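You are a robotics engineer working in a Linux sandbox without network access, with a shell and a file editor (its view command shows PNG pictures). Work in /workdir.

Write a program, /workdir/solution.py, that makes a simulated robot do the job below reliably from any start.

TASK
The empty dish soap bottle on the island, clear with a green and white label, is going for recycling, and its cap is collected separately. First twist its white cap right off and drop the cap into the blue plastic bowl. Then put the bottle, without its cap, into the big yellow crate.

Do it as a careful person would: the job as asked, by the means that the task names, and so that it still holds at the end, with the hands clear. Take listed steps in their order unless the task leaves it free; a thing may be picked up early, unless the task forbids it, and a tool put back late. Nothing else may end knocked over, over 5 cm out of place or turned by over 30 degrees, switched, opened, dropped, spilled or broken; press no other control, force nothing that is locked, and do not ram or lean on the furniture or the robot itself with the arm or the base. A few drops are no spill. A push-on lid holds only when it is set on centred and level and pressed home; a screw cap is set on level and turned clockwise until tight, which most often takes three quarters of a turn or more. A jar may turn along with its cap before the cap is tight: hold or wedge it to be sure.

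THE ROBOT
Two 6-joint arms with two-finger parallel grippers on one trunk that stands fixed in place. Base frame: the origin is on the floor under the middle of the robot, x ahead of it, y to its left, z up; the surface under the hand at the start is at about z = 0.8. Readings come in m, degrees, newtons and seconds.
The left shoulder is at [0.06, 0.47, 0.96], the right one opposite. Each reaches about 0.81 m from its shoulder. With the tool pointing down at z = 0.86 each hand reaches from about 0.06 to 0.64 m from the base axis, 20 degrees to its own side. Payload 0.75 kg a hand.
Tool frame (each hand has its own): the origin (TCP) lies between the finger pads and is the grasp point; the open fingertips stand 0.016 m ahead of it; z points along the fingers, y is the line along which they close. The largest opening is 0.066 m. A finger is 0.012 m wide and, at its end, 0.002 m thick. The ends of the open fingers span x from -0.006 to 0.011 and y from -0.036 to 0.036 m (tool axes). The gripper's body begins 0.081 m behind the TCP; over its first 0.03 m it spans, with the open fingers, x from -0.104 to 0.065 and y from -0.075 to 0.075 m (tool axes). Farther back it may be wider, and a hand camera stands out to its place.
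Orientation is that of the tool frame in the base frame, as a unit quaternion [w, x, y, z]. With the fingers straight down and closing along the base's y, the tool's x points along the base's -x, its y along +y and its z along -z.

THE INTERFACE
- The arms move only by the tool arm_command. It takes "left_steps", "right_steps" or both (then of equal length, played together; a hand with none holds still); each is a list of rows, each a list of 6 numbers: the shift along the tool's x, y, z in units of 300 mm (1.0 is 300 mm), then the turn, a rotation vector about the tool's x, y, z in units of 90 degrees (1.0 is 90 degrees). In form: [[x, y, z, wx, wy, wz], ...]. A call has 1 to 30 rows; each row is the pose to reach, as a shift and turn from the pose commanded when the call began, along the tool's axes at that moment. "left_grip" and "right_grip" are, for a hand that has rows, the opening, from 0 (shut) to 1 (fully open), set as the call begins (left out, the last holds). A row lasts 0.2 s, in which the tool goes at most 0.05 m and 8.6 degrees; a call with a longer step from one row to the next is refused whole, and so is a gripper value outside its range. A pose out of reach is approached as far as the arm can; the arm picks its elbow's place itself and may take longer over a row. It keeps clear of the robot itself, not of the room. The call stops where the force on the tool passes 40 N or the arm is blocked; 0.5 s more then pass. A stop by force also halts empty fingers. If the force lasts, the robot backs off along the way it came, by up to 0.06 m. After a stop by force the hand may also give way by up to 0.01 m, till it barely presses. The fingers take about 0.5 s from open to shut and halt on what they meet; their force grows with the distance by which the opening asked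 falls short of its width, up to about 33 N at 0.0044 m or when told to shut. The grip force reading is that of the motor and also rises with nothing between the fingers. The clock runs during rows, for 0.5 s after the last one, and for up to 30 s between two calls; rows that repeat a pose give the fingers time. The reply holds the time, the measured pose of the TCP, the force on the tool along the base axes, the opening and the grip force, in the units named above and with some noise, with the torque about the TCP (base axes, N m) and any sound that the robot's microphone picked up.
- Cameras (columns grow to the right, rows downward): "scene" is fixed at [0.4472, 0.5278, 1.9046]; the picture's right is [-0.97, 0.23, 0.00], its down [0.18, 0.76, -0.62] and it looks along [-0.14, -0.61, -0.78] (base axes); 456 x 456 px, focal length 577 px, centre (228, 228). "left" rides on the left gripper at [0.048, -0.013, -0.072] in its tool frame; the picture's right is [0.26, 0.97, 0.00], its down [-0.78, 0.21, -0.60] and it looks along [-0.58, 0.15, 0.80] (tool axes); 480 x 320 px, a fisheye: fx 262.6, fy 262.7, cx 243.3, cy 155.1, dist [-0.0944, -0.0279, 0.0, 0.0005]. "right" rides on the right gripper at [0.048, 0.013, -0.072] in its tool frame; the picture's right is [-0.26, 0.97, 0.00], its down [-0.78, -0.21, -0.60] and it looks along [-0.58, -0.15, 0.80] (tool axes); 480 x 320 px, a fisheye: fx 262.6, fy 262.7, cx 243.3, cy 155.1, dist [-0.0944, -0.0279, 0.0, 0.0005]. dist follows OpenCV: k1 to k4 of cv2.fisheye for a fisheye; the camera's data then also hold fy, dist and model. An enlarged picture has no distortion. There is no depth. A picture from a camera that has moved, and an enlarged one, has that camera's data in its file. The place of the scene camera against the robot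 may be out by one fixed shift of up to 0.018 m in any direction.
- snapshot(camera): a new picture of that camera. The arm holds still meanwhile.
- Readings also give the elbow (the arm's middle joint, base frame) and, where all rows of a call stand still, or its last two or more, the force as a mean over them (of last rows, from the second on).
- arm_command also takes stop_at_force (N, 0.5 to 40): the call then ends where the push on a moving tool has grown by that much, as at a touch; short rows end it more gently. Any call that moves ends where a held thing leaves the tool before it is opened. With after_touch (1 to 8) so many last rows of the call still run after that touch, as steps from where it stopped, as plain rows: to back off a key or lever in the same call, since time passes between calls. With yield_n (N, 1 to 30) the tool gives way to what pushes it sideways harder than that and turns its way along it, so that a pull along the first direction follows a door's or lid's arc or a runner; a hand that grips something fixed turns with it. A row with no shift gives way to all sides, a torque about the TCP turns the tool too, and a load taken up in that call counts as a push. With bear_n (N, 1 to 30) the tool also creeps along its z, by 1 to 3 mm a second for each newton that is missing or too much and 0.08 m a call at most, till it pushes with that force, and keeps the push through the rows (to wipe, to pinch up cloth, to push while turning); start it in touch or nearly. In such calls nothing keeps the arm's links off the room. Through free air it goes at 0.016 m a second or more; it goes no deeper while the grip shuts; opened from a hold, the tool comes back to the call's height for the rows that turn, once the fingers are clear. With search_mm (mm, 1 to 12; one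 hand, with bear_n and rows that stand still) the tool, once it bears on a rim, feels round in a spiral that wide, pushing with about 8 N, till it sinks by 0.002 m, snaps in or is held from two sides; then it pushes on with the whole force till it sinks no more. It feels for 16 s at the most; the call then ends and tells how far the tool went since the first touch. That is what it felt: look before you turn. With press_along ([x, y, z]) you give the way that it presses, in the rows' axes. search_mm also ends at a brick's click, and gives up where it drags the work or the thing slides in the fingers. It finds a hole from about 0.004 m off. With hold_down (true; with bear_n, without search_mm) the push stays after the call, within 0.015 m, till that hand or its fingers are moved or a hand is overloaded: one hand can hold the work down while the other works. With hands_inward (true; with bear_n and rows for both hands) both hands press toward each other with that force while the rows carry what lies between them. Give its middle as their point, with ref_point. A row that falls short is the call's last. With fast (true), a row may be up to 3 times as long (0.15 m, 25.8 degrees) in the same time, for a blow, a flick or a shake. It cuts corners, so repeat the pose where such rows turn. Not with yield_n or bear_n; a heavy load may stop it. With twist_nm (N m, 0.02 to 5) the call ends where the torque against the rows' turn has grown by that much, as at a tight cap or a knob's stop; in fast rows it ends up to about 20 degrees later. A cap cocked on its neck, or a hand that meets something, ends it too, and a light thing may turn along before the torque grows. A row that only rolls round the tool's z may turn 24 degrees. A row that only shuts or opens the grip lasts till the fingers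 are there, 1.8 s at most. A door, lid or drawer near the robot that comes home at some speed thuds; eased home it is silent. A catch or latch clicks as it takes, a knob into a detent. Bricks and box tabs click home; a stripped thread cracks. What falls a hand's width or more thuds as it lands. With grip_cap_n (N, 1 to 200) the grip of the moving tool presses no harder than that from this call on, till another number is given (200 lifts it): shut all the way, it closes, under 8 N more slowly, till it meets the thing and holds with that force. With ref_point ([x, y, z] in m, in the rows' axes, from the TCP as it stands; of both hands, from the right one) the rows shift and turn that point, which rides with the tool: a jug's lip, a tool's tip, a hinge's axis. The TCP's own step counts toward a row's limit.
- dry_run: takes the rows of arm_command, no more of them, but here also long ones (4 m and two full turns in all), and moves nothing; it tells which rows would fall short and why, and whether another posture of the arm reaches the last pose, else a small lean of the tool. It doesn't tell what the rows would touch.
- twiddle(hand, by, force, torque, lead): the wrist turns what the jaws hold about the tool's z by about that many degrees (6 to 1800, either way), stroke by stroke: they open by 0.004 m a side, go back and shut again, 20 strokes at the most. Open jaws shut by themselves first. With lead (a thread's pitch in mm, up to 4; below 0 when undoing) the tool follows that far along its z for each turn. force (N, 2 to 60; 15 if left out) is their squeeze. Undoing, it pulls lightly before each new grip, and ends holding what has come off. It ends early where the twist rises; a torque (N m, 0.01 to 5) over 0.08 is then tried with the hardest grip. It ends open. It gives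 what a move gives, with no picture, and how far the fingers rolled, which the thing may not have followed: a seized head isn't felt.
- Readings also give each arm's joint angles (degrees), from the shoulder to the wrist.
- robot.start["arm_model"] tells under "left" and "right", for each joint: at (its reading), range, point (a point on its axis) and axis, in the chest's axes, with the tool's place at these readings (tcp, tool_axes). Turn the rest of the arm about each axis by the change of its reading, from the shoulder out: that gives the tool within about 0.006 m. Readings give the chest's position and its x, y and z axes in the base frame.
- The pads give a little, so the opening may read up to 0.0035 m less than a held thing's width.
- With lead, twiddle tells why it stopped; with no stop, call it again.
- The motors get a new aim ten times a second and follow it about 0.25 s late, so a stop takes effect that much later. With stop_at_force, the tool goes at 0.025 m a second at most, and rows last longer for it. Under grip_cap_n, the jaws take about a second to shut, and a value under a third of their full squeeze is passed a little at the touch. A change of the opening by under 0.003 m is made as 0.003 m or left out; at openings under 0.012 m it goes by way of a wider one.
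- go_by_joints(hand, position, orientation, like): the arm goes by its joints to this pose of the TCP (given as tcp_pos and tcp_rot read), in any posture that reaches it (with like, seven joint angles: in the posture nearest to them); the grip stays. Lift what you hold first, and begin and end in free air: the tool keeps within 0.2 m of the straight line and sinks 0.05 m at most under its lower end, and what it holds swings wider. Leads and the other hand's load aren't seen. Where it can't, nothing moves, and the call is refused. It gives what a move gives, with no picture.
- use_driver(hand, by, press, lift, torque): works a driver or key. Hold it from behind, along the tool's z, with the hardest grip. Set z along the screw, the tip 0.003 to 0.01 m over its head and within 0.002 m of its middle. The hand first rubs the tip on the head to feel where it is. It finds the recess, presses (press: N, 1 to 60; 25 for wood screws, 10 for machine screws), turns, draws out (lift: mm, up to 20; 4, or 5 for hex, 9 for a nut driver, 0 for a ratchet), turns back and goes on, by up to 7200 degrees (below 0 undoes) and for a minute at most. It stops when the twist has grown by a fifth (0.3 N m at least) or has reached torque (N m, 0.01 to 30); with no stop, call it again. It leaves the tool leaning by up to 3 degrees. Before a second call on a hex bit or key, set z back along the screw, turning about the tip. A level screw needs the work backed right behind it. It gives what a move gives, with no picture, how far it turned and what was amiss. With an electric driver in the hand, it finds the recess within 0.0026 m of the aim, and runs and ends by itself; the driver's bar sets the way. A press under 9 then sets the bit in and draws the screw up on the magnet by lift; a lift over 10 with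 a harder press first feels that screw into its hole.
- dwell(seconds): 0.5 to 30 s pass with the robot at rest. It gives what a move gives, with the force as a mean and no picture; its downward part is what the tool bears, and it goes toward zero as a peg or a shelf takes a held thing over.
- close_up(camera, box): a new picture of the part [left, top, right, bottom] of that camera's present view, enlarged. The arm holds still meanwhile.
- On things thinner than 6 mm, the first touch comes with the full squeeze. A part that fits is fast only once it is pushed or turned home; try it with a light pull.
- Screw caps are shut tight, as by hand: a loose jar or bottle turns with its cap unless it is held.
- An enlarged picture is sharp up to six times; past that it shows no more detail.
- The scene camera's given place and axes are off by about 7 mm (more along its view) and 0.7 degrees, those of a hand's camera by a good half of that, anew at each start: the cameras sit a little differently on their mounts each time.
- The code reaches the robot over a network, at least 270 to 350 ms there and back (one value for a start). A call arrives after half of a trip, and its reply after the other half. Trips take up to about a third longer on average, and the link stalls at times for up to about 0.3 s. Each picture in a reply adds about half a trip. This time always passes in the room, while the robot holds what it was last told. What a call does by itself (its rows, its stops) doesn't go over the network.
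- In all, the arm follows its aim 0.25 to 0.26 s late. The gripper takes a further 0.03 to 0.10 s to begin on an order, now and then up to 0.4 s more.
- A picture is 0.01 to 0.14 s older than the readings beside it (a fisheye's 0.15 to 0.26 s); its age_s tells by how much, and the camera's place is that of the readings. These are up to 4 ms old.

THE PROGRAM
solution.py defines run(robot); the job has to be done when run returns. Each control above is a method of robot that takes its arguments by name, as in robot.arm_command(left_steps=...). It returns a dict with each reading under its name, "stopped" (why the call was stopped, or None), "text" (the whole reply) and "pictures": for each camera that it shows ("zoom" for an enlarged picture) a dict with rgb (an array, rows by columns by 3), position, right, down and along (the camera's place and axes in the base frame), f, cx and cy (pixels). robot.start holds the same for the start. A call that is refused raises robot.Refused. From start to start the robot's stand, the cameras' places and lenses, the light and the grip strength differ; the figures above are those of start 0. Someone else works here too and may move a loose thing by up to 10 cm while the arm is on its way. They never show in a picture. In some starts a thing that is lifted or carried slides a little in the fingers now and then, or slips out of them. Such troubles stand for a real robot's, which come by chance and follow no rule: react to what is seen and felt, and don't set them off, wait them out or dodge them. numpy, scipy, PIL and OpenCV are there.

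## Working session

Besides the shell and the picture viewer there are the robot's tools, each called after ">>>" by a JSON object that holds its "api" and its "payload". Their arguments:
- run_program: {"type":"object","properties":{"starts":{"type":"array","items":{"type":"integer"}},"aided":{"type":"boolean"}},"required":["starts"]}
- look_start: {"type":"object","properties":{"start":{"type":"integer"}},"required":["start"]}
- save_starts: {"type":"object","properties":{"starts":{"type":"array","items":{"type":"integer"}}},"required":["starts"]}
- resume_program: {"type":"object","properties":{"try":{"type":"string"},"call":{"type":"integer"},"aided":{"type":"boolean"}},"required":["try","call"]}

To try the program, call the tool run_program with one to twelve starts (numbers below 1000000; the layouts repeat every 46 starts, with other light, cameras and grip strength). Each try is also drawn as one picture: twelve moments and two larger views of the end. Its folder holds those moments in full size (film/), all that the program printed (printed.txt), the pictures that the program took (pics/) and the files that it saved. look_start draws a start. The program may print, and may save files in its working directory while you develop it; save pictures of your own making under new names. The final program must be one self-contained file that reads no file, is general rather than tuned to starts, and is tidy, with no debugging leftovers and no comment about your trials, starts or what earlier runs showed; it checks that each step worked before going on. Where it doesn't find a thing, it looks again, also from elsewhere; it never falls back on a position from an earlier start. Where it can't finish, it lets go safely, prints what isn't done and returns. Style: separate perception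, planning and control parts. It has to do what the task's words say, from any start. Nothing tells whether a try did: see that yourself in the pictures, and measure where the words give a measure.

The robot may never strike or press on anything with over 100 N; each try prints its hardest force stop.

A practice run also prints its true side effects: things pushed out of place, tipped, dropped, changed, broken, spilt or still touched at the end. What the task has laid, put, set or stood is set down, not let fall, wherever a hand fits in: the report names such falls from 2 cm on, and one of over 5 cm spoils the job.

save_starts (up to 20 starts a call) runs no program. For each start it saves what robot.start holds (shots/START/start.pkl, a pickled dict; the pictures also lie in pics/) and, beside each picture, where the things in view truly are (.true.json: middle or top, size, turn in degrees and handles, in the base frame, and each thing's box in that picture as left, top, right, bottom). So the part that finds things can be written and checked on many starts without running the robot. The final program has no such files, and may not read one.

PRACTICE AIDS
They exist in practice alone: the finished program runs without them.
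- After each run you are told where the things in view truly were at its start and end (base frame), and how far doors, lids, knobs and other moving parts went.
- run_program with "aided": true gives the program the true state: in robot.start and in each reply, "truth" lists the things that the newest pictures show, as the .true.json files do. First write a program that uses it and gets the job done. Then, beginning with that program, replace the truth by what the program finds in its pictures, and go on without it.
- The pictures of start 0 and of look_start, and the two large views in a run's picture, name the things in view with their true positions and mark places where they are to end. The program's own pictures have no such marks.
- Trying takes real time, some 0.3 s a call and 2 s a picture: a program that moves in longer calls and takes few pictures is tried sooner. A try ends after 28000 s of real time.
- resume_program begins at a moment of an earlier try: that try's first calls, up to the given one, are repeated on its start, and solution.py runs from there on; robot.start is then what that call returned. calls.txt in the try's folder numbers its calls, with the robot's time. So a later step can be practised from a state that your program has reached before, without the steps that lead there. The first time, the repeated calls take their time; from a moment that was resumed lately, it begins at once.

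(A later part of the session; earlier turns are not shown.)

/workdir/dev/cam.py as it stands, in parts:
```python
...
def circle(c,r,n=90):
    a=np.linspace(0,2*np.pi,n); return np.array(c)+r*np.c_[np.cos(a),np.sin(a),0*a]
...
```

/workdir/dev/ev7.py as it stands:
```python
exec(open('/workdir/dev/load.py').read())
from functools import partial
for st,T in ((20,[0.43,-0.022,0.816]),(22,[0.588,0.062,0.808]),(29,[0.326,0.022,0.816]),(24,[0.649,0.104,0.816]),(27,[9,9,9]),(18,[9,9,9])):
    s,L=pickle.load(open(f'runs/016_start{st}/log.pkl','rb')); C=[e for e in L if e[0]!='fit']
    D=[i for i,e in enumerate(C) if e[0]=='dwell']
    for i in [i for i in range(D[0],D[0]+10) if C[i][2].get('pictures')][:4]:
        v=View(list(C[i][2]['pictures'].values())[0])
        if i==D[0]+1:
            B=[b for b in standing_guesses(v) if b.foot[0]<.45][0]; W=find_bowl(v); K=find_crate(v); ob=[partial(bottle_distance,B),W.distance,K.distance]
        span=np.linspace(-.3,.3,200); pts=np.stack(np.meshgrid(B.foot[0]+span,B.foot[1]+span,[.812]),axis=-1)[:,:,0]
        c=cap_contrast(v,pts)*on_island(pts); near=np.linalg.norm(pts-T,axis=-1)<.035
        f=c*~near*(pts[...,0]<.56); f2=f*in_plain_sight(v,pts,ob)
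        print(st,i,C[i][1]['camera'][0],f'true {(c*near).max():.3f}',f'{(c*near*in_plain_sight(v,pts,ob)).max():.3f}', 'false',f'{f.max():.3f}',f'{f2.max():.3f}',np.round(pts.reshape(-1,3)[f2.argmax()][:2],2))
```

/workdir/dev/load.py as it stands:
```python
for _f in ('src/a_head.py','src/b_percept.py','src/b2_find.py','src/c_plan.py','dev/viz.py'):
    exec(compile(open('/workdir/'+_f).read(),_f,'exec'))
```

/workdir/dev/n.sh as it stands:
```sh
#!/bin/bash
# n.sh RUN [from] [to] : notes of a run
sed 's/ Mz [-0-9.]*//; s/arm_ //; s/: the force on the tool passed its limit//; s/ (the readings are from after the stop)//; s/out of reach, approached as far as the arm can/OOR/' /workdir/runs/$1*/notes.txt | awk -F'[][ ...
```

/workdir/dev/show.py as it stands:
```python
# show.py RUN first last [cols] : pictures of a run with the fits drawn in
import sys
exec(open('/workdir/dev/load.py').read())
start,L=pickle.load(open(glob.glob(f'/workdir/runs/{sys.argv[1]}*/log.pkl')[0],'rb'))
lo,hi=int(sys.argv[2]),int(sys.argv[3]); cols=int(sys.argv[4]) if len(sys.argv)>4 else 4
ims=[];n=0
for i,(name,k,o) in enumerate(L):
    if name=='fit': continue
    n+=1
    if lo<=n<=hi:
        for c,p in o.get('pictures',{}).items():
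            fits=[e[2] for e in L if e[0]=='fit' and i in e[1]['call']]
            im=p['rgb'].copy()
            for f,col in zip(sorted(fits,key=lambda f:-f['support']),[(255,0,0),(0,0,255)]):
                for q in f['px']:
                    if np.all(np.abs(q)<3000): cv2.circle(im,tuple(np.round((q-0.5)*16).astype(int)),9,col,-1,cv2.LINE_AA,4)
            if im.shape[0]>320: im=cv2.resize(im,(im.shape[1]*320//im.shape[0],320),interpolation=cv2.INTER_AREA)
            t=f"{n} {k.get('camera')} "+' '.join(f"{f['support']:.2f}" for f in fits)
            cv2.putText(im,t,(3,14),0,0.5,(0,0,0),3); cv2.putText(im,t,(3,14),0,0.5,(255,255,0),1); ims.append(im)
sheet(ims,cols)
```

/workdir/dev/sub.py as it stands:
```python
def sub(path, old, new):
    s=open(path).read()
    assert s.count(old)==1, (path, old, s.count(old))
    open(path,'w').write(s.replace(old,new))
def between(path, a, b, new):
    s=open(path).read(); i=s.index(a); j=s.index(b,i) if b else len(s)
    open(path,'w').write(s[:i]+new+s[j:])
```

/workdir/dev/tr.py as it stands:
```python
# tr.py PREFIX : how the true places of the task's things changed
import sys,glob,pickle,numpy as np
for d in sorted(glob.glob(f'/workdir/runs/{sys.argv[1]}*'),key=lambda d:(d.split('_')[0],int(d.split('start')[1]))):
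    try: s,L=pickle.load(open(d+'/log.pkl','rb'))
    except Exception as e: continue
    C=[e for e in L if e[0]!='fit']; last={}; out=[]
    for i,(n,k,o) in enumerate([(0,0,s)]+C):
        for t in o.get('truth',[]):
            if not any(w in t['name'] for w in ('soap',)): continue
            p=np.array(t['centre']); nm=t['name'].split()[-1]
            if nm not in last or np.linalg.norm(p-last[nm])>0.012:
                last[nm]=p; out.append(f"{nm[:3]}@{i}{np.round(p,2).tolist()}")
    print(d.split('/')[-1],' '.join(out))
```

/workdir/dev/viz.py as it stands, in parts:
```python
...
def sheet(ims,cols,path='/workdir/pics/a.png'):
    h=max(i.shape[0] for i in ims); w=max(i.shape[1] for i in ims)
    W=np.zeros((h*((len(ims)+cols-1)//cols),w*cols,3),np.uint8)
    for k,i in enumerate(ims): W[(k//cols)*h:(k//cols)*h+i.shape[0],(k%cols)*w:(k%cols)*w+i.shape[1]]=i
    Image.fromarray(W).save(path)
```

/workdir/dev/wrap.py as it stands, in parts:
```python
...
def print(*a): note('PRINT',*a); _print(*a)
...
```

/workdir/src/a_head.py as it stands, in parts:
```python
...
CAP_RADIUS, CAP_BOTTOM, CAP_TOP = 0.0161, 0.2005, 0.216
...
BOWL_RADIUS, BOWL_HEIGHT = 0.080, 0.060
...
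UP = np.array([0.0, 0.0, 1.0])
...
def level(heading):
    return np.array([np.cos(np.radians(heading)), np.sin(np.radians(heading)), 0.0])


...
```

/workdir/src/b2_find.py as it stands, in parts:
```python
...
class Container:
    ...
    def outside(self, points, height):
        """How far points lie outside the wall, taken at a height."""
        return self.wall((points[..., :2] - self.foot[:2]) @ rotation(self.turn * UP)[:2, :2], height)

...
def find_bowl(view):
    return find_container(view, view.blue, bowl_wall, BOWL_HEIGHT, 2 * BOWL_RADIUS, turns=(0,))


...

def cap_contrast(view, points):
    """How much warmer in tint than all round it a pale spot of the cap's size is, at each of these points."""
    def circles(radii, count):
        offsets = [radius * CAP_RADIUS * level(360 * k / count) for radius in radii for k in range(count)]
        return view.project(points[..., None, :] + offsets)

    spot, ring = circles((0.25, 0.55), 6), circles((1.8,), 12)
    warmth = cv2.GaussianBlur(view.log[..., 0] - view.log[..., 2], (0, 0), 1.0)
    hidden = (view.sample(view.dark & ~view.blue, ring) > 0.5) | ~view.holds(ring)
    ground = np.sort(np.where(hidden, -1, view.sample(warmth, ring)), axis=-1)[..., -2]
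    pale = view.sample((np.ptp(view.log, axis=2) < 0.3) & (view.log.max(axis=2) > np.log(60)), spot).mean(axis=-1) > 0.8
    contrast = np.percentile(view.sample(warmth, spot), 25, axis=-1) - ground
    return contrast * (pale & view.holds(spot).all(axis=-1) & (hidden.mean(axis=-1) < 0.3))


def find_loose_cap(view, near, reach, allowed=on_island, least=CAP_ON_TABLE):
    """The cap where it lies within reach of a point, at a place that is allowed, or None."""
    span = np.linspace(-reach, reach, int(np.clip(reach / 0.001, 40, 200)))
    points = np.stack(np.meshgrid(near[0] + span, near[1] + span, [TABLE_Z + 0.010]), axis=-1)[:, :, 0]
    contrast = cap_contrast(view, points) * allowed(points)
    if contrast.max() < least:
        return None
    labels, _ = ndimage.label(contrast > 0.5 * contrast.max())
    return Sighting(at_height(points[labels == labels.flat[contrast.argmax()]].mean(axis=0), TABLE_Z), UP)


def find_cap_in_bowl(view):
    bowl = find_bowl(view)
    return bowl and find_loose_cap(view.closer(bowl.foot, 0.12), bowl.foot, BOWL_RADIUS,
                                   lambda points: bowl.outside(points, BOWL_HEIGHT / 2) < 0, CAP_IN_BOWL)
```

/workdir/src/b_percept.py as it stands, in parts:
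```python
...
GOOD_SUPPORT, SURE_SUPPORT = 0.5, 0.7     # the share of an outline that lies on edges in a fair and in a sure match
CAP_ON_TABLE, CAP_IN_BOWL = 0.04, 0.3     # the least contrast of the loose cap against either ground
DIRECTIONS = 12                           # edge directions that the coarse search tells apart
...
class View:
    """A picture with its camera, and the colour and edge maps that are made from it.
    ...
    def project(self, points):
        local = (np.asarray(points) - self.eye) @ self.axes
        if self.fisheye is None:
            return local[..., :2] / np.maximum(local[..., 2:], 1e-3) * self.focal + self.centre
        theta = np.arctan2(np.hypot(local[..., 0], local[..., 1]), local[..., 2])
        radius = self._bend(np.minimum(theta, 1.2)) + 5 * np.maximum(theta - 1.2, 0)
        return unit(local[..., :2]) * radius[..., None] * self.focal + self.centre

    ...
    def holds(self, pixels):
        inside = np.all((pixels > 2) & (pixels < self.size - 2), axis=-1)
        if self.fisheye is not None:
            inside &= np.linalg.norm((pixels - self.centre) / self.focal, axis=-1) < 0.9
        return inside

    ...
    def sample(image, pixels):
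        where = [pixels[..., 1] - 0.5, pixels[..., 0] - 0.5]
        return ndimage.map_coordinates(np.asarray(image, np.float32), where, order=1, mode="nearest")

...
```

>>> {"api": "run_program", "payload": {"starts": [9,19,21,23], "aided": true}}

```text
start 9: the program ran to its end; ended at 265 s after 176 calls; force stops 0; side effects: none; picture: runs/018_start9/film.png
truly, at the start (base frame, m): dish soap bottle middle [0.37, -0.05, 0.906], turned -90.0 degrees; recycling crate middle [0.4, -0.4, 0.885], turned -90.0 degrees; dish soap bottle cap middle [0.37, -0.05, 1.008], turned -90.0 degrees; coffee mill crank middle [0.642, 0.378, 0.95], turned to 0.0 degrees (shut 0.0, open 360.0)
truly, at the end (base frame, m): dish soap bottle middle [0.298, -0.086, 0.029], turned 0.0 degrees; recycling crate middle [0.4, -0.4, 0.885], turned -90.0 degrees; coffee mill crank middle [0.642, 0.378, 0.95], turned to 0.0 degrees (shut 0.0, open 360.0); orange half middle [0.605, -0.455, 0.824], turned -90.0 degrees; orange half middle [0.605, -0.54, 0.824], turned -90.0 degrees
truly, parts that move: coffee mill crank turns from 0 (shut) to 360 (open) degrees: 0 at the start, 0 to 0 on the way, 0 at the end
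Setback: the right hand doesn't have the bottle.
Setback: the right hand fell short of its aim.
Setback: the right hand fell short of its aim.
Gave up putting the bottle into the crate, because the bottle is nowhere to be seen.
Not done: putting the bottle into the crate.

start 19: the program ran to its end; ended at 155 s after 96 calls; force stops 0; side effects: none; picture: runs/018_start19/film.png
truly, at the start (base frame, m): dish soap bottle middle [0.37, -0.1, 0.906], turned -90.0 degrees; recycling crate middle [0.4, -0.45, 0.885], turned -90.0 degrees; dish soap bottle cap middle [0.37, -0.1, 1.008], turned -90.0 degrees; coffee mill crank middle [0.642, 0.327, 0.95], turned to 0.0 degrees (shut 0.0, open 360.0)
truly, at the end (base frame, m): dish soap bottle middle [0.434, -0.441, 0.919], turned -132.0 degrees; recycling crate middle [0.4, -0.45, 0.885], turned -90.0 degrees; coffee mill crank middle [0.642, 0.327, 0.95], turned to 0.0 degrees (shut 0.0, open 360.0); orange half middle [0.605, -0.505, 0.824], turned -90.0 degrees; squeezed orange peel middle [0.585, -0.365, 0.816], turned -90.0 degrees
truly, parts that move: coffee mill crank turns from 0 (shut) to 360 (open) degrees: 0 at the start, 0 to 0 on the way, 0 at the end; juicer arm turns from -70 (shut) to 0 (open) degrees: -70 at the start, -70 to -70 on the way, -70 at the end; juicer reamer turns from 0 (shut) to 360 (open) degrees: -0 at the start, -0 to -0 on the way, -0 at the end; blender speed dial turns from 0 (shut) to 100 (open) degrees: 0 at the start, 0 to 0 on the way, 0 at the end; blender rotor turns from 0 (shut) to 360 (open) degrees: 0 at the start, 0 to 0 on the way, 0 at the end
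Setback: the right hand doesn't have the cap.
The cap is in the bowl and the bottle is in the crate.

start 21: the program ran to its end; ended at 194 s after 119 calls; force stops 0; side effects: none; picture: runs/018_start21/film.png
truly, at the start (base frame, m): dish soap bottle middle [0.37, -0.1, 0.906], turned -90.0 degrees; recycling crate middle [0.4, -0.45, 0.885], turned -90.0 degrees; dish soap bottle cap middle [0.37, -0.1, 1.008], turned -90.0 degrees; coffee mill crank middle [0.642, 0.328, 0.95], turned to 0.0 degrees (shut 0.0, open 360.0); squeezed orange peel middle [0.585, -0.365, 0.816], turned -90.0 degrees
truly, at the end (base frame, m): dish soap bottle middle [0.41, -0.465, 0.919], turned -130.0 degrees; recycling crate middle [0.4, -0.45, 0.885], turned -90.0 degrees; coffee mill crank middle [0.642, 0.328, 0.95], turned to 0.0 degrees (shut 0.0, open 360.0); orange half middle [0.605, -0.505, 0.824], turned -90.0 degrees
truly, parts that move: coffee mill crank turns from 0 (shut) to 360 (open) degrees: 0 at the start, 0 to 0 on the way, 0 at the end; juicer reamer turns from 0 (shut) to 360 (open) degrees: -0 at the start, -0 to -0 on the way, -0 at the end
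The cap is in the bowl and the bottle is in the crate.

start 23: the program ran to its end; ended at 156 s after 101 calls; force stops 0; side effects: none; picture: runs/018_start23/film.png
truly, at the start (base frame, m): dish soap bottle middle [0.37, -0.1, 0.906], turned -90.0 degrees; recycling crate middle [0.4, -0.45, 0.885], turned -90.0 degrees; dish soap bottle cap middle [0.37, -0.1, 1.008], turned -90.0 degrees; coffee mill crank middle [0.642, 0.328, 0.95], turned to 0.0 degrees (shut 0.0, open 360.0)
truly, at the end (base frame, m): dish soap bottle middle [0.391, -0.473, 0.919], turned -140.0 degrees; recycling crate middle [0.4, -0.45, 0.885], turned -90.0 degrees; coffee mill crank middle [0.642, 0.328, 0.95], turned to 0.0 degrees (shut 0.0, open 360.0); orange half middle [0.605, -0.505, 0.824], turned -90.0 degrees; squeezed orange peel middle [0.585, -0.365, 0.816], turned -90.0 degrees
truly, parts that move: coffee mill crank turns from 0 (shut) to 360 (open) degrees: 0 at the start, 0 to 0 on the way, 0 at the end; juicer arm turns from -70 (shut) to 0 (open) degrees: -70 at the start, -70 to -70 on the way, -70 at the end; juicer reamer turns from 0 (shut) to 360 (open) degrees: -0 at the start, -0 to -0 on the way, -0 at the end; blender speed dial turns from 0 (shut) to 100 (open) degrees: 0 at the start, 0 to 0 on the way, 0 at the end
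Setback: the bowl isn't where it was.
The cap is in the bowl and the bottle is in the crate.
```

```bash
cd /workdir && python3 dev/sum.py 018; python3 dev/tr.py 018 | cut -c1-400; W=165 dev/n.sh 018_start9 74 135
```

```text
018_start9 176c minsup capp0.06,open0.07,capp0.07 w[30, 55, 0] F32 OOR[108, 109, 110, 142, 143, 144] [73, 74]
018_start19 96c minsup capp0.61,capp0.61,capp0.63 w[30, 0, 53] F27 OOR[91]
018_start21 119c minsup capp0.62,open0.66,capp0.66 w[54, 30, 53] F30
018_start23 101c minsup capp0.45,capp0.63,capp0.63 w[30, 53] F30
018_start9 bot@0[0.37, -0.05, 0.91] cap@0[0.37, -0.05, 1.01] cap@34[0.37, -0.05, 1.03] cap@36[0.37, -0.06, 1.06] cap@37[0.35, -0.08, 1.07] cap@44[0.34, 0.04, 1.04] cap@46[0.39, 0.16, 0.94] cap@47[0.4, 0.17, 0.91] cap@48[0.4, 0.16, 0.87] cap@50[0.41, 0.18, 0.82] bot@70[0.37, -0.05, 0.93] bot@71[0.37, -0.05, 0.95] bot@72[0.38, -0.04, 1.0] bot@73[0.32, -0.09, 0.83] bot@74[0.3, -0.09, 0.03]
018_start19 bot@0[0.37, -0.1, 0.91] cap@0[0.37, -0.1, 1.01] cap@36[0.37, -0.1, 1.02] cap@38[0.37, -0.1, 1.04] cap@39[0.35, -0.13, 1.06] cap@47[0.43, -0.01, 0.88] cap@48[0.4, -0.02, 0.81] bot@78[0.37, -0.1, 0.93] bot@79[0.37, -0.11, 1.17] bot@80[0.42, -0.44, 1.14] bot@82[0.42, -0.44, 1.0] bot@83[0.42, -0.44, 0.97] bot@84[0.42, -0.44, 0.94] bot@86[0.42, -0.44, 0.93] bot@90[0.43, -0.44, 0.92]
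018_start21 bot@0[0.37, -0.1, 0.91] cap@0[0.37, -0.1, 1.01] bot@20[0.37, -0.1, 0.93] cap@20[0.37, -0.1, 1.03] bot@21[0.37, -0.1, 0.94] cap@21[0.37, -0.1, 1.05] bot@23[0.37, -0.1, 0.98] cap@23[0.37, -0.1, 1.09] bot@25[0.37, -0.1, 0.95] cap@25[0.37, -0.1, 1.05] bot@27[0.37, -0.1, 0.94] cap@27[0.37, -0.1, 1.04] cap@29[0.37, -0.1, 1.03] bot@30[0.37, -0.1, 0.92] cap@31[0.37, -0.11, 1.01] bot@32[0.38, -
018_start23 bot@0[0.37, -0.1, 0.91] cap@0[0.37, -0.1, 1.01] cap@40[0.37, -0.1, 1.02] cap@42[0.37, -0.1, 1.04] cap@43[0.34, -0.13, 1.06] cap@51[0.33, -0.09, 1.02] cap@53[0.32, -0.47, 1.15] cap@57[0.33, -0.0, 1.02] cap@59[0.38, 0.09, 0.97] cap@60[0.39, 0.1, 0.92] cap@61[0.39, 0.1, 0.88] cap@63[0.4, 0.12, 0.82] bot@82[0.37, -0.1, 0.93] bot@83[0.37, -0.11, 1.17] bot@84[0.38, -0.1, 1.15] bot@85[0.45, -
[74] r t=109.9 n 1 {'right_grip': 0.0} [0.3679, -0.066, 1.0144] F [6.8, 6.4, -6.6] w 0.0 26.0 q [44, 4, 119, 112, 23, -112]  heard: thud, thud
[75] r t=111.7 n 5  [0.368, -0.0669, 1.0492] F [3.0, -0.8, -8.1] w 0.0 26.1 q [45, 1, 116, 95, 21, -93]  
[75] PRINT Setback: the right hand doesn't have the bottle.
[76] r t=113.5 n 5  [0.3679, -0.0678, 1.0896] F [0.9, 2.1, -7.3] w 0.0 25.8 q [45, -2, 111, 75, 21, -72]  
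[77] r t=114.9 n 1 {'right_grip': 1.0} [0.3681, -0.0676, 1.0918] F [4.2, 2.2, -6.2] w 0.066 0.1 q [44, -2, 111, 75, 22, -72]  
[78] r t=119.2 n 17  [0.3185, -0.471, 1.1571] F [1.5, 1.4, -8.3] w 0.066 0.0 q [-2, -23, 94, 3, 98, -2]  
[79] l t=120.2 n 1 {'left_grip': 1.0} [0.3168, 0.4751, 1.1619] F [2.5, -0.2, 0.6] w 0.0657 0.0 q [-3, -23, 94, 3, 99, -2]  
[80] l t=121.6 n 2  [0.3177, 0.4707, 1.161] F [-7.1, 1.4, -7.1] w 0.0657 0.1 q [0, -23, 94, 0, 99, 0]  
[81]      T scene bottle [0.298, -0.086, 0.029] 90
[82]    fit capped_bottle at [ 0.5478 -0.2121  0.9268] moved [-29.3 -21.7  16.8] axis [-2.5 -1.4] sup 0.33 
[82]    fit open_bottle at [ 0.5501 -0.2138  0.927 ] moved [-27.1 -23.4  17. ] axis [-1.3 -1.7] sup 0.41 
[83]    fit capped_bottle at [ 0.5557 -0.1715  0.8329] moved [0.9 4.  3.4] axis [-47.3  32.3] sup 0.09 
[83]    fit open_bottle at [ 0.5587 -0.1757  0.8318] moved [ 3.9 -0.2  2.3] axis [-50.4  26.9] sup 0.09 
[84]    fit capped_bottle at [ 0.5666 -0.1914  0.832 ] moved [-11.6   0.5   2.5] axis [ 50.9 -25.8] sup 0.15 
[84]    fit open_bottle at [ 0.5799 -0.1932  0.8281] moved [ 1.7 -1.3 -1.4] axis [ 46.7 -33.2] sup 0.13 
[84]    find_bottle None
[85] r t=127.9 n 2  [0.3177, -0.4718, 1.1598] F [-2.1, -1.0, -6.6] w 0.066 0.0 q [0, -23, 94, 0, 99, 0]  
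[86] l t=129.1 n 2  [0.319, 0.47, 1.1607] F [-6.1, 1.6, -4.6] w 0.0657 0.1 q [0, -22, 94, 0, 99, 0]  
[88]    fit capped_bottle at [ 0.5483 -0.2138  0.9253] moved [-28.8 -23.9  15.3] axis [-2.3 -1.6] sup 0.36 
[88]    fit open_bottle at [ 0.5532 -0.2212  0.9155] moved [-23.8 -31.3   5.5] axis [-0.4  2.2] sup 0.41 
[89]    fit capped_bottle at [ 0.5556 -0.1724  0.8325] moved [0.8 2.6 3. ] axis [-46.9  32.9] sup 0.07 
[89]    fit open_bottle at [ 0.56   -0.1793  0.8277] moved [ 5.2 -4.4 -1.8] axis [-50.5  26.8] sup 0.13 
[90]    fit capped_bottle at [ 0.5822 -0.1913  0.8266] moved [ 4.   0.  -2.9] axis [ 46.9 -33. ] sup 0.14 
[90]    fit open_bottle at [ 0.5802 -0.1931  0.8282] moved [ 2.  -1.7 -1.3] axis [ 46.9 -32.9] sup 0.11 
[90]    find_bottle None
[91] r t=135.4 n 2  [0.3376, -0.4713, 1.1644] F [-10.6, -1.6, -12.7] w 0.066 0.0 q [0, -13, 84, 0, 108, 0]  
[93] r t=137.8 n 5  [0.3053, -0.3307, 1.1635] F [4.4, 1.0, 6.5] w 0.066 0.1 q [30, -12, 83, 0, 109, 0]  
[95] r t=140.1 n 5  [0.2006, -0.2223, 1.1541] F [7.5, 11.9, 11.5] w 0.066 0.0 q [60, -10, 84, 0, 109, 0]  
[97] r t=143.6 n 11  [0.324, -0.4731, 1.1569] F [11.8, -0.4, 10.3] w 0.066 0.0 q [-2, -21, 93, 2, 99, -2]  
[97]    find_bottle None
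[97]    find_bottle None
[97]    fit capped_bottle at [ 0.2414 -0.1617  0.919 ] moved [  9.2 -11.1   9. ] axis [0.6 0.7] sup 0.25 tool [-80.3  -6.5 233.2]
[97]    fit open_bottle at [ 0.2418 -0.1615  0.9164] moved [  9.6 -10.9   6.4] axis [-0.2 -0.4] sup 0.27 tool [-80.8  -6.7 235.7]
[97]    fit capped_bottle at [ 0.2215 -0.1866  0.8172] moved [-11.8 -27.2 -12.3] axis [56.2 11. ] sup 0.48 tool [-52.   -1.1 335.8]
[97]    fit open_bottle at [ 0.2322 -0.1813  0.8063] moved [ -1.2 -21.9 -23.2] axis [56. 10.] sup 0.45 tool [-62.2  -7.6 346.4]
[97]    fit capped_bottle at [ 0.2433 -0.1849  0.8256] moved [ 36.9 -15.8  -3.9] axis [-56.8  -5.5] sup 0.30 tool [-64.  -19.2 327.1]
[97]    fit open_bottle at [ 0.2432 -0.1849  0.8274] moved [ 36.8 -15.7  -2.1] axis [-56.8  -5. ] sup 0.27 tool [-63.9 -19.1 325.3]
[97]    find_bottle None
[98] l t=147.0 n 2  [0.3406, 0.4694, 1.1593] F [-10.9, 0.3, -12.8] w 0.0657 0.0 q [0, -12, 84, 0, 108, 0]  
[100] l t=149.3 n 5  [0.3048, 0.3311, 1.159] F [4.2, -1.8, 7.1] w 0.0657 0.1 q [30, -12, 84, 0, 108, 0]  
[102] l t=151.6 n 5  [0.1999, 0.2279, 1.1599] F [-4.3, 8.7, -12.0] w 0.0657 0.1 q [60, -12, 84, 0, 108, 0]  
[104] l t=154.9 n 10  [0.3243, 0.4656, 1.1583] F [9.5, -1.4, 11.0] w 0.0657 0.0 q [1, -21, 93, 0, 99, 0]  
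[104]    fit capped_bottle at [0.7192 0.3447 0.9257] moved [ 1.6  8.6 15.7] axis [-1.8 -2.7] sup 0.43 tool [-378.6 -128.2  232.1]
[104]    fit open_bottle at [0.7252 0.3441 0.9221] moved [ 7.7  8.1 12.1] axis [-1.2 -0.3] sup 0.51 tool [-384.7 -128.8  235.7]
[104]    find_bottle (array([0.7422, 0.3397]), 0, array([0., 0., 1.]), False)
[105]    find_crate (array([ 0.3974, -0.4029]), 176, '', '')
[106] r t=160.6 n 17  [0.4094, -0.056, 1.0988] F [-16.9, -19.1, -14.0] w 0.066 0.1 q [50, 32, 37, -1, 96, 0]  
[107]    fit open_bottle at [0.7267 0.3286 0.9068] moved [-15.5 -11.1 -13.2] axis [-2.4  4.3] sup 0.57 tool [-430.4    9.7  316.2]
[107]    fit open_bottle at [ 0.6086 -0.1824  0.8842] moved [ -9.  -14.8 -35.8] axis [ 2.  -3.1] sup 0.36 tool [  26.  -231.   219.9]
[108] r t=162.9 n 15  [0.4253, -0.0363, 1.0926] F [-6.5, -7.9, -2.2] w 0.066 0.0 q [50, 45, 14, -1, 105, 0]  right hand OOR: row 2 (row 2: the arm is stretched; shor
[109] r t=163.9 n 23  [0.4256, -0.0355, 1.0932] F [-1.0, -1.0, 3.8] w 0.066 0.1 q [50, 46, 13, -1, 105, 0]  right hand OOR: row 1 (row 1: the arm is stretched; short
[110] r t=164.9 n 23  [0.4277, -0.0329, 1.0858] F [0.3, -0.4, 0.0] w 0.066 0.1 q [50, 47, 11, -1, 106, 0]  right hand OOR: row 1 (row 1: the arm is stretched; short 
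[110] PRINT Setback: the right hand fell short of its aim.
[111] r t=165.9 n 1 {'right_grip': 1.0} [0.4276, -0.033, 1.0836] F [1.4, 0.5, 0.9] w 0.066 0.1 q [50, 47, 12, -1, 106, 0]  
[112] r t=170.4 n 18  [0.3241, -0.4727, 1.1554] F [10.5, -0.1, 7.8] w 0.066 0.2 q [-2, -22, 94, 2, 98, -2]  
[113] l t=171.5 n 1 {'left_grip': 1.0} [0.323, 0.4677, 1.1575] F [5.3, -0.8, 3.5] w 0.0657 0.0 q [0, -21, 93, 0, 99, 0]  
[114] l t=172.7 n 2  [0.3214, 0.4688, 1.1597] F [10.1, -1.9, 8.2] w 0.0657 0.1 q [0, -22, 93, 0, 99, 0]  
[116]    fit capped_bottle at [ 0.5513 -0.2214  0.9194] moved [-25.7 -28.1   9.4] axis [-3.1  0.6] sup 0.38 
[116]    fit open_bottle at [ 0.5533 -0.2239  0.9103] moved [-23.7 -30.7   0.3] axis [-1.8  2.7] sup 0.43 
[117]    fit capped_bottle at [ 0.5536 -0.1722  0.8311] moved [-2.9  1.8  1.6] axis [-43.   37.9] sup 0.06 
[117]    fit open_bottle at [ 0.5568 -0.1784  0.8211] moved [ 0.3 -4.4 -8.4] axis [-40.2  40.8] sup 0.07 
[118]    fit capped_bottle at [ 0.5692 -0.1911  0.8272] moved [-7.4  3.1 -2.3] axis [ 34.  -46.1] sup 0.20 
[118]    fit open_bottle at [ 0.5606 -0.1943  0.8218] moved [-16.1  -0.2  -7.7] axis [ 38.  -42.8] sup 0.23 
[118]    find_bottle None
[119] r t=178.6 n 2  [0.3187, -0.4706, 1.1564] F [2.4, -0.6, -8.0] w 0.066 0.1 q [0, -22, 94, 0, 99, 0]  
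[120] l t=179.8 n 2  [0.3203, 0.4708, 1.1599] F [2.8, 1.7, -1.8] w 0.0657 0.2 q [0, -22, 94, 0, 99, 0]  
[122]    fit capped_bottle at [ 0.5475 -0.2114  0.9277] moved [-29.6 -22.2  17.7] axis [-2.5 -1.7] sup 0.31 
[122]    fit open_bottle at [ 0.5505 -0.2139  0.922 ] moved [-26.6 -24.6  12. ] axis [-2.4  4. ] sup 0.41 
[123]    fit capped_bottle at [ 0.5553 -0.1704  0.8361] moved [0.4 3.9 6.6] axis [-47.5  32. ] sup 0.07 
[123]    fit open_bottle at [ 0.5586 -0.1762  0.8319] moved [ 3.8 -1.8  2.4] axis [-50.5  26.7] sup 0.11 
[124]    fit capped_bottle at [ 0.5824 -0.1906  0.8267] moved [ 4.1  0.2 -2.8] axis [ 46.9 -33. ] sup 0.13 
[124]    fit open_bottle at [ 0.5927 -0.1879  0.8404] moved [14.4  2.8 10.9] axis [ 49.4 -27. ] sup 0.11 
[124]    find_bottle None
[125] r t=186.0 n 2  [0.3349, -0.4699, 1.1668] F [-9.7, -0.4, -12.2] w 0.066 0.1 q [0, -14, 84, 0, 108, 0]  
[127] r t=188.3 n 5  [0.3049, -0.332, 1.1625] F [-5.0, -3.4, -5.1] w 0.066 0.1 q [29, -12, 83, 0, 109, 0]  
[129] r t=190.7 n 5  [0.2033, -0.2229, 1.153] F [7.0, 12.5, 10.4] w 0.066 0.2 q [60, -10, 84, 0, 108, 0]  
[131] r t=194.0 n 10  [0.319, -0.4727, 1.157] F [10.8, 0.8, 10.3] w 0.066 0.0 q [-2, -22, 94, 2, 99, -2]  
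[131]    find_bottle None
[131]    find_bottle None
[131]    fit capped_bottle at [ 0.2305 -0.1705  0.9221] moved [ -3.  -19.1  12.1] axis [-2.   2.7] sup 0.27 tool [-65.9   1.6 229.5]
[131]    fit open_bottle at [ 0.212  -0.1413  0.9103] moved [-21.6  10.1   0.3] axis [ 1.8 -0.5] sup 0.33 tool [-82.3  32.2 240.7]
[131]    fit capped_bottle at [ 0.2282 -0.1862  0.816 ] moved [ -6.  -26.7 -13.5] axis [55.5 12.5] sup 0.41 tool [-54.   -3.7 336. ]
[131]    fit open_bottle at [ 0.232  -0.1851  0.8154] moved [ -2.2 -25.6 -14.1] axis [55.1 12.2] sup 0.46 tool [-56.9  -6.5 336.6]
[131]    fit capped_bottle at [ 0.2437 -0.185   0.8217] moved [ 35.4 -13.5  -7.8] axis [-56.8  -5.2] sup 0.33 tool [-62.6 -16.6 330.1]
[131]    fit open_bottle at [ 0.2429 -0.1774  0.8238] moved [34.6 -5.8 -5.7] axis [-56.7  -6.4] sup 0.24 tool [-68.7 -12.1 327.8]
[131]    find_bottle None
[132] l t=197.2 n 2  [0.3355, 0.4697, 1.1618] F [-11.2, 1.3, -12.0] w 0.0657 0.0 q [0, -13, 85, 0, 108, 0]  
[134] l t=199.5 n 5  [0.3022, 0.3325, 1.1614] F [-9.1, 6.0, -12.0] w 0.0657 0.1 q [30, -12, 84, 0, 109, 0]  
```

```bash
cd /workdir && W=165 dev/n.sh 018_start19 44 62; python3 dev/show.py 018_start19 48 72 4
```

```text
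[44] l t=71.1 n 2  [0.2978, 0.0438, 1.0291] F [0.0, 0.0, -10.5] w 0.0659 0.0 q [61, 4, 98, 0, 44, 0]  
[45] l t=75.8 n 19  [0.3202, 0.4741, 1.1557] F [4.0, 0.0, -6.2] w 0.0659 0.0 q [-4, -22, 94, 4, 98, -2]  
[46]      T scene cap [0.345, -0.131, 1.062] 6
[46]    find_bowl (array([0.4088, 0.1203]), 1, '', '')
[47] r t=79.6 n 12  [0.4316, -0.0127, 0.8771] F [2.7, 2.6, 5.7] w 0.0296 32.5 q [51, 42, 63, 0, 59, 0]  
[47] INJECTED slip
[48] r t=81.3 n 1 {'right_grip': 1.0} [0.4312, -0.0121, 0.8765] F [-1.1, 0.7, -0.5] w 0.0655 0.0 q [51, 42, 63, 0, 59, 0]  
[49] r t=83.3 n 6  [0.4092, -0.0372, 1.0534] F [-2.4, -3.5, -8.1] w 0.0655 0.1 q [51, 35, 40, 0, 92, 0]  
[50] r t=84.4 n 1  [0.4087, -0.0376, 1.0779] F [-4.5, -5.1, -10.1] w 0.0655 0.2 q [51, 35, 36, 0, 94, 0]  
[51] r t=85.9 n 1 {'right_grip': 0.0} [0.4083, -0.0375, 1.0831] F [14.5, 19.4, 11.3] w 0.0 23.6 q [51, 35, 35, 0, 95, 0]  
[52] r t=88.0 n 6  [0.3508, 0.0158, 1.0367] F [9.0, 14.1, 7.8] w 0.0 24.2 q [59, 34, 45, 0, 85, 0]  
[52] PRINT Setback: the right hand doesn't have the cap.
[53] r t=90.3 n 1 {'right_grip': 1.0} [0.3512, 0.0155, 1.0355] F [-4.3, -7.0, -4.2] w 0.0659 0.0 q [59, 34, 45, 0, 85, 0]  
[54] r t=92.3 n 6  [0.3339, -0.0089, 1.0971] F [0.0, -0.8, -8.4] w 0.0659 0.0 q [60, 32, 37, 0, 97, 0]  
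[55] r t=97.0 n 19  [0.3197, -0.4777, 1.1604] F [10.4, 0.5, 8.2] w 0.0659 0.0 q [-4, -23, 94, 4, 98, -4]  
[56] l t=98.0 n 1 {'left_grip': 1.0} [0.3187, 0.4753, 1.1591] F [3.9, -0.1, 0.4] w 0.0659 0.1 q [-4, -23, 94, 3, 98, -2]  
[57] l t=99.5 n 2  [0.3184, 0.4716, 1.16] F [-4.9, 1.3, -12.6] w 0.0659 0.0 q [0, -23, 94, 0, 98, -1]  
[58]    find_bowl (array([0.409 , 0.1198]), -2, '', '')
[60]    fit capped_bottle at [ 0.3935 -0.0938  0.9104] moved [-0.1 -1.2  0.4] axis [1.5 1.8] sup 0.61 
[60]    fit open_bottle at [ 0.3931 -0.0919  0.9129] moved [-0.4  0.6  2.9] axis [-0.1 -0.4] sup 0.95 
[60]    find_bottle (array([ 0.3927, -0.0951]), 0, array([0., 0., 1.]), False)
[61]    find_bowl (array([0.409 , 0.1198]), -6, '', '')
[62]    find_loose_cap (array([0.4576, 0.1005]), 0, array([0., 0., 1.]), False)
```

View /workdir/pics/a.png

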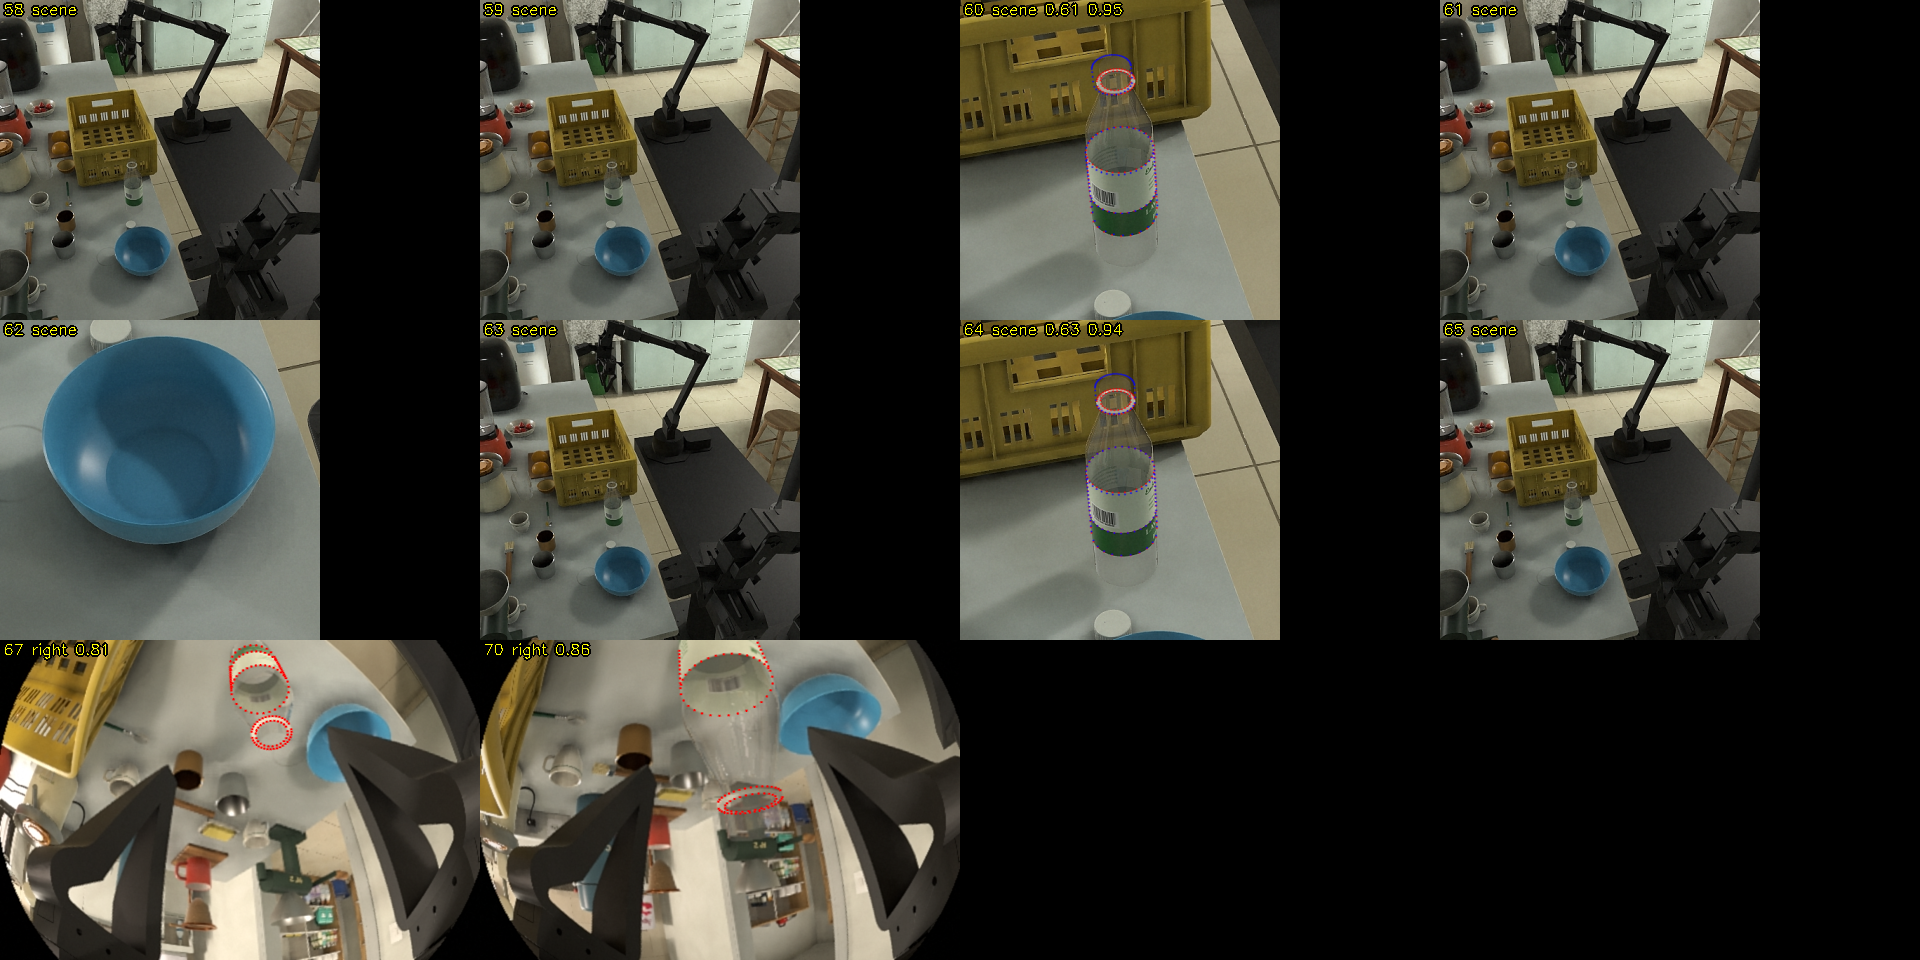

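```bash
cd /workdir && cat > dev/ev9.py <<'EOF'
exec(open('/workdir/dev/load.py').read())
from multiprocessing import Pool
def one(d):
    out=[]
    try: s,L=pickle.load(open(d+'/log.pkl','rb'))
    except Exception: return out
    C=[e for e in L if e[0]!='fit']; cap=None; last=None
    for i,(n,k,o) in enumerate(C):
        for t in o.get('truth',[]):
            if t['name'].endswith('bottle cap'): cap=np.array(t['centre'])
        for c,p in o.get('pictures',{}).items():
            v=View(p)
            if v.blue.sum()<150 or cap is None: continue
            b=find_bowl(v) if c!='zoom' else last
            if c=='scene': last=b
            if b is None or not v.holds(v.project(b.foot)): continue
            span=np.linspace(-.08,.08,80); pts=np.stack(np.meshgrid(b.foot[0]+span,b.foot[1]+span,[.81]),axis=-1)[:,:,0]
            con=cap_contrast(v,pts)*(b.outside(pts,.03)<0); j=con.argmax(); q=pts.reshape(-1,3)[j]
            px=v.project(q)[None]; w=float(v.sample(v.log[...,0]-v.log[...,2],px)[0])
            inb=cap[2]<.83 and np.linalg.norm((cap-b.foot)[:2])<.09
            held=(not inb) and cap[2]>.83 and np.linalg.norm((cap-b.foot)[:2])<.14
            out.append((d[-12:],i+1,c,bool(inb),bool(held),float(con.max()),float(np.linalg.norm((q-b.foot)[:2])),w))
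    return out
R=sum(Pool(6).map(one,sorted(glob.glob('runs/01[2-8]*'))),[])
pickle.dump(R,open('pics/ev9.pkl','wb'))
for c in ('scene','zoom','right','left'):
    T=[r for r in R if r[2]==c and r[3]]; F=[r for r in R if r[2]==c and not r[3] and not r[4]]
    print(c,'true',len(T),np.round(np.percentile([r[5] for r in T],[0,5,25,50,100]),2) if T else '', 'radius',np.round(np.percentile([r[6] for r in T if r[5]>.3],[50,90,100]),3) if any(r[5]>.3 for r in T) else '')
    print('   false',len(F),[(r[0],r[1],round(r[5],2),round(r[6],3),round(r[7],2)) for r in sorted(F,key=lambda r:-r[5])[:5]])
EOF
nproc; time python3 dev/ev9.py
```

```text
2
scene true 64 [0.   0.   0.   0.57 0.78] radius [0.012 0.019 0.026]
   false 111 [('s/013_start1', 1, 0.22, 0.053, -0.17), ('s/013_start1', 46, 0.22, 0.053, -0.16), ('s/013_start5', 39, 0.21, 0.05, -0.14), ('s/014_start8', 42, 0.15, 0.03, -0.1), ('s/014_start8', 1, 0.12, 0.053, 0.04)]
zoom true 1 [0.34 0.34 0.34 0.34 0.34] radius [0.012 0.012 0.012]
   false 2 [('/018_start19', 62, 0.39, 0.051, -0.14), ('s/014_start8', 2, 0.03, 0.061, 0.09)]
right true 140 [ 0.   -0.    0.48  0.67  0.84] radius [0.026 0.045 0.062]
   false 59 [('/018_start19', 67, 0.67, 0.014, 0.18), ('/018_start19', 76, 0.32, 0.051, 0.17), ('/016_start29', 63, 0.01, 0.062, -0.02), ('s/017_start9', 48, 0.01, 0.065, 0.19), ('/016_start24', 65, 0.01, 0.06, -0.09)]
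left true 9 [0.69 0.69 0.71 0.73 0.75] radius [0.027 0.028 0.029]
   false 0 []
real	0m44.380s
user	1m24.589s
sys	0m1.537s
```

```bash
cd /workdir && python3 - <<'EOF'
exec(open('dev/sub.py').read())
between('src/b2_find.py','def cap_contrast(','def find_loose_cap(','''def cap_contrast(view, points):
    """How much warmer in tint than all round it a pale spot of the cap's size is, at each of these points."""
    def circles(radii, count):
        offsets = [radius * CAP_RADIUS * level(360 * k / count) for radius in radii for k in range(count)]
        return view.project(points[..., None, :] + offsets)

    spot, ring = circles((0.25, 0.55), 6), circles((1.8,), 12)
    warmth = cv2.GaussianBlur(view.log[..., 0] - view.log[..., 2], (0, 0), 1.0)
    brightness = view.log.mean(axis=2)
    hidden = (view.sample(view.dark & ~view.blue, ring) > 0.5) | ~view.holds(ring)
    ground = np.sort(np.where(hidden, -1, view.sample(warmth, ring)), axis=-1)[..., -2]
    contrast = np.percentile(view.sample(warmth, spot), 25, axis=-1) - ground
    grey = view.sample(np.ptp(view.log, axis=2) < 0.3, spot).mean(axis=-1) > 0.8
    light = view.sample(brightness, spot).mean(axis=-1) > np.median(view.sample(brightness, ring), axis=-1) - 0.25
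    return contrast * (grey & light & view.holds(spot).all(axis=-1) & (hidden.mean(axis=-1) < 0.3))


''')
sub('src/b2_find.py','bowl.outside(points, BOWL_HEIGHT / 2) < 0','bowl.outside(points, BOWL_HEIGHT / 6) < 0')
sub('src/b_percept.py','= 0.04, 0.3 ','= 0.04, 0.42')
sub('dev/ev9.py','b.outside(pts,.03)','b.outside(pts,.01)')
sub('dev/ev9.py','Pool(6)','Pool(2)')
EOF
python3 dev/ev9.py; python3 dev/ev7.py; python3 - <<'EOF'
import pickle
R=pickle.load(open('/workdir/pics/ev9.pkl','rb'))
# first right-hand look after the drop
seen=set()
for r in R:
    if r[2]=='right' and r[3] and r[0] not in seen: seen.add(r[0]); print(r[0][-11:],r[1],round(r[5],2),round(r[6],3),end=' | ')
EOF
```

```text
scene true 64 [0.   0.   0.41 0.6  0.78] radius [0.012 0.019 0.026]
   false 111 [('s/014_start8', 42, 0.15, 0.03, -0.1), ('s/013_start7', 47, 0.07, 0.045, -0.05), ('s/014_start8', 1, 0.06, 0.046, 0.05), ('s/013_start1', 1, -0.0, 0.113, 0.13), ('s/013_start1', 46, -0.0, 0.113, 0.13)]
zoom true 1 [0.34 0.34 0.34 0.34 0.34] radius [0.012 0.012 0.012]
   false 2 [('s/014_start8', 2, 0.03, 0.043, 0.06), ('/018_start19', 62, -0.0, 0.113, -0.6)]
right true 140 [ 0.   -0.    0.46  0.66  0.84] radius [0.026 0.044 0.047]
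   false 59 [('/018_start19', 67, 0.67, 0.014, 0.18), ('/018_start21', 9, 0.62, 0.022, 0.0), ('/016_start18', 56, 0.25, 0.015, 0.04), ('/014_start10', 18, -0.0, 0.113, 0.09), ('/014_start11', 18, -0.0, 0.113, -0.0)]
left true 9 [0.69 0.69 0.71 0.73 0.75] radius [0.027 0.028 0.029]
   false 0 []
20 51 s true 0.050 0.050 false 0.022 0.019 [0.23 0.05]
20 53 r true 0.000 0.000 false 0.014 0.014 [ 0.27 -0.19]
20 55 r true 0.052 0.052 false 0.033 0.017 [ 0.21 -0.18]
20 57 r true 0.070 0.070 false 0.038 0.012 [ 0.51 -0.04]
22 53 s true 0.057 0.057 false 0.030 0.023 [ 0.28 -0.01]
22 55 r true 0.016 0.016 false 0.019 0.006 [ 0.27 -0.22]
22 57 r true 0.033 0.033 false 0.025 0.008 [ 0.22 -0.11]
22 59 r true 0.042 0.042 false 0.030 0.004 [ 0.41 -0.17]
29 47 s true 0.017 0.017 false 0.026 0.012 [0.29 0.01]
29 49 r true -0.000 -0.000 false 0.032 0.032 [0.32 0.07]
29 51 r true 0.071 0.071 false 0.035 0.035 [ 0.19 -0.15]
29 53 r true 0.063 0.063 false 0.042 0.042 [ 0.37 -0.09]
24 49 s true 0.000 0.000 false 0.022 0.010 [ 0.23 -0.07]
24 51 r true -0.000 -0.000 false 0.022 0.022 [0.26 0.14]
24 53 r true -0.000 -0.000 false 0.038 0.011 [ 0.55 -0.04]
24 55 r true 0.008 0.008 false 0.046 0.016 [ 0.51 -0.03]
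27 49 s true 0.000 0.000 false 0.032 0.010 [ 0.27 -0.02]
27 51 r true -0.000 -0.000 false 0.021 0.021 [0.23 0.09]
27 53 r true -0.000 -0.000 false 0.036 0.036 [0.22 0.18]
27 55 r true -0.000 -0.000 false 0.034 0.030 [ 0.41 -0.04]
18 49 s true -0.000 -0.000 false 0.017 0.016 [ 0.25 -0.14]
18 51 r true 0.000 0.000 false 0.036 0.036 [ 0.41 -0.16]
18 53 r true -0.000 -0.000 false 0.032 0.032 [ 0.42 -0.17]
18 55 r true -0.000 -0.000 false 0.034 0.034 [ 0.45 -0.13]
/012_start0 4 0.43 0.044 | /013_start1 55 0.8 0.022 | /013_start4 58 0.67 0.014 | /013_start6 58 0.83 0.008 | 014_start10 51 0.8 0.019 | 014_start11 51 0.78 0.026 | 014_start12 57 0.54 0.013 | 014_start13 55 0.74 0.023 | 014_start14 51 0.79 0.026 | 014_start15 54 0.84 0.015 | 014_start16 51 0.78 0.019 | 014_start17 52 0.8 0.017 | /014_start7 51 0.8 0.017 | /014_start8 51 0.82 0.016 | /014_start9 55 -0.0 0.113 | /015_start5 54 0.76 0.033 | /015_start7 58 0.8 0.018 | /015_start9 54 0.74 0.019 | 016_start20 56 -0.0 0.113 | 017_start19 57 0.76 0.02 | 017_start21 55 0.69 0.005 | /017_start9 56 0.75 0.035 | 018_start21 86 0.71 0.003 | 018_start23 65 0.77 0.032 | /018_start9 53 0.72 0.039 | 
```

```bash
cd /workdir && cat > dev/ev10.py <<'EOF'
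exec(open('/workdir/dev/load.py').read())
ims=[]
for d,i in (('018_start19',67),('018_start21',9),('016_start18',56),('014_start9',55),('014_start12',57),('018_start9',53)):
    s,L=pickle.load(open(f'runs/{d}/log.pkl','rb')); C=[e for e in L if e[0]!='fit']
    v=View(C[i-1][2]['pictures']['right']); b=find_bowl(v)
    span=np.linspace(-.08,.08,80); pts=np.stack(np.meshgrid(b.foot[0]+span,b.foot[1]+span,[.81]),axis=-1)[:,:,0]
    con=cap_contrast(v,pts)*(b.outside(pts,.01)<0); q=pts.reshape(-1,3)[con.argmax()]
    im=v.rgb.copy()
    for k in range(12): cv2.circle(im,tuple(v.project(q+1.8*CAP_RADIUS*level(30*k)).astype(int)),1,(255,0,0),-1)
    for k in range(40): cv2.circle(im,tuple(v.project(b.foot+.06*UP+.08*level(9*k)).astype(int)),1,(255,255,0),-1)
    ims.append(im)
sheet(ims,3)
EOF
python3 dev/ev10.py
```

```text
(no output)
```

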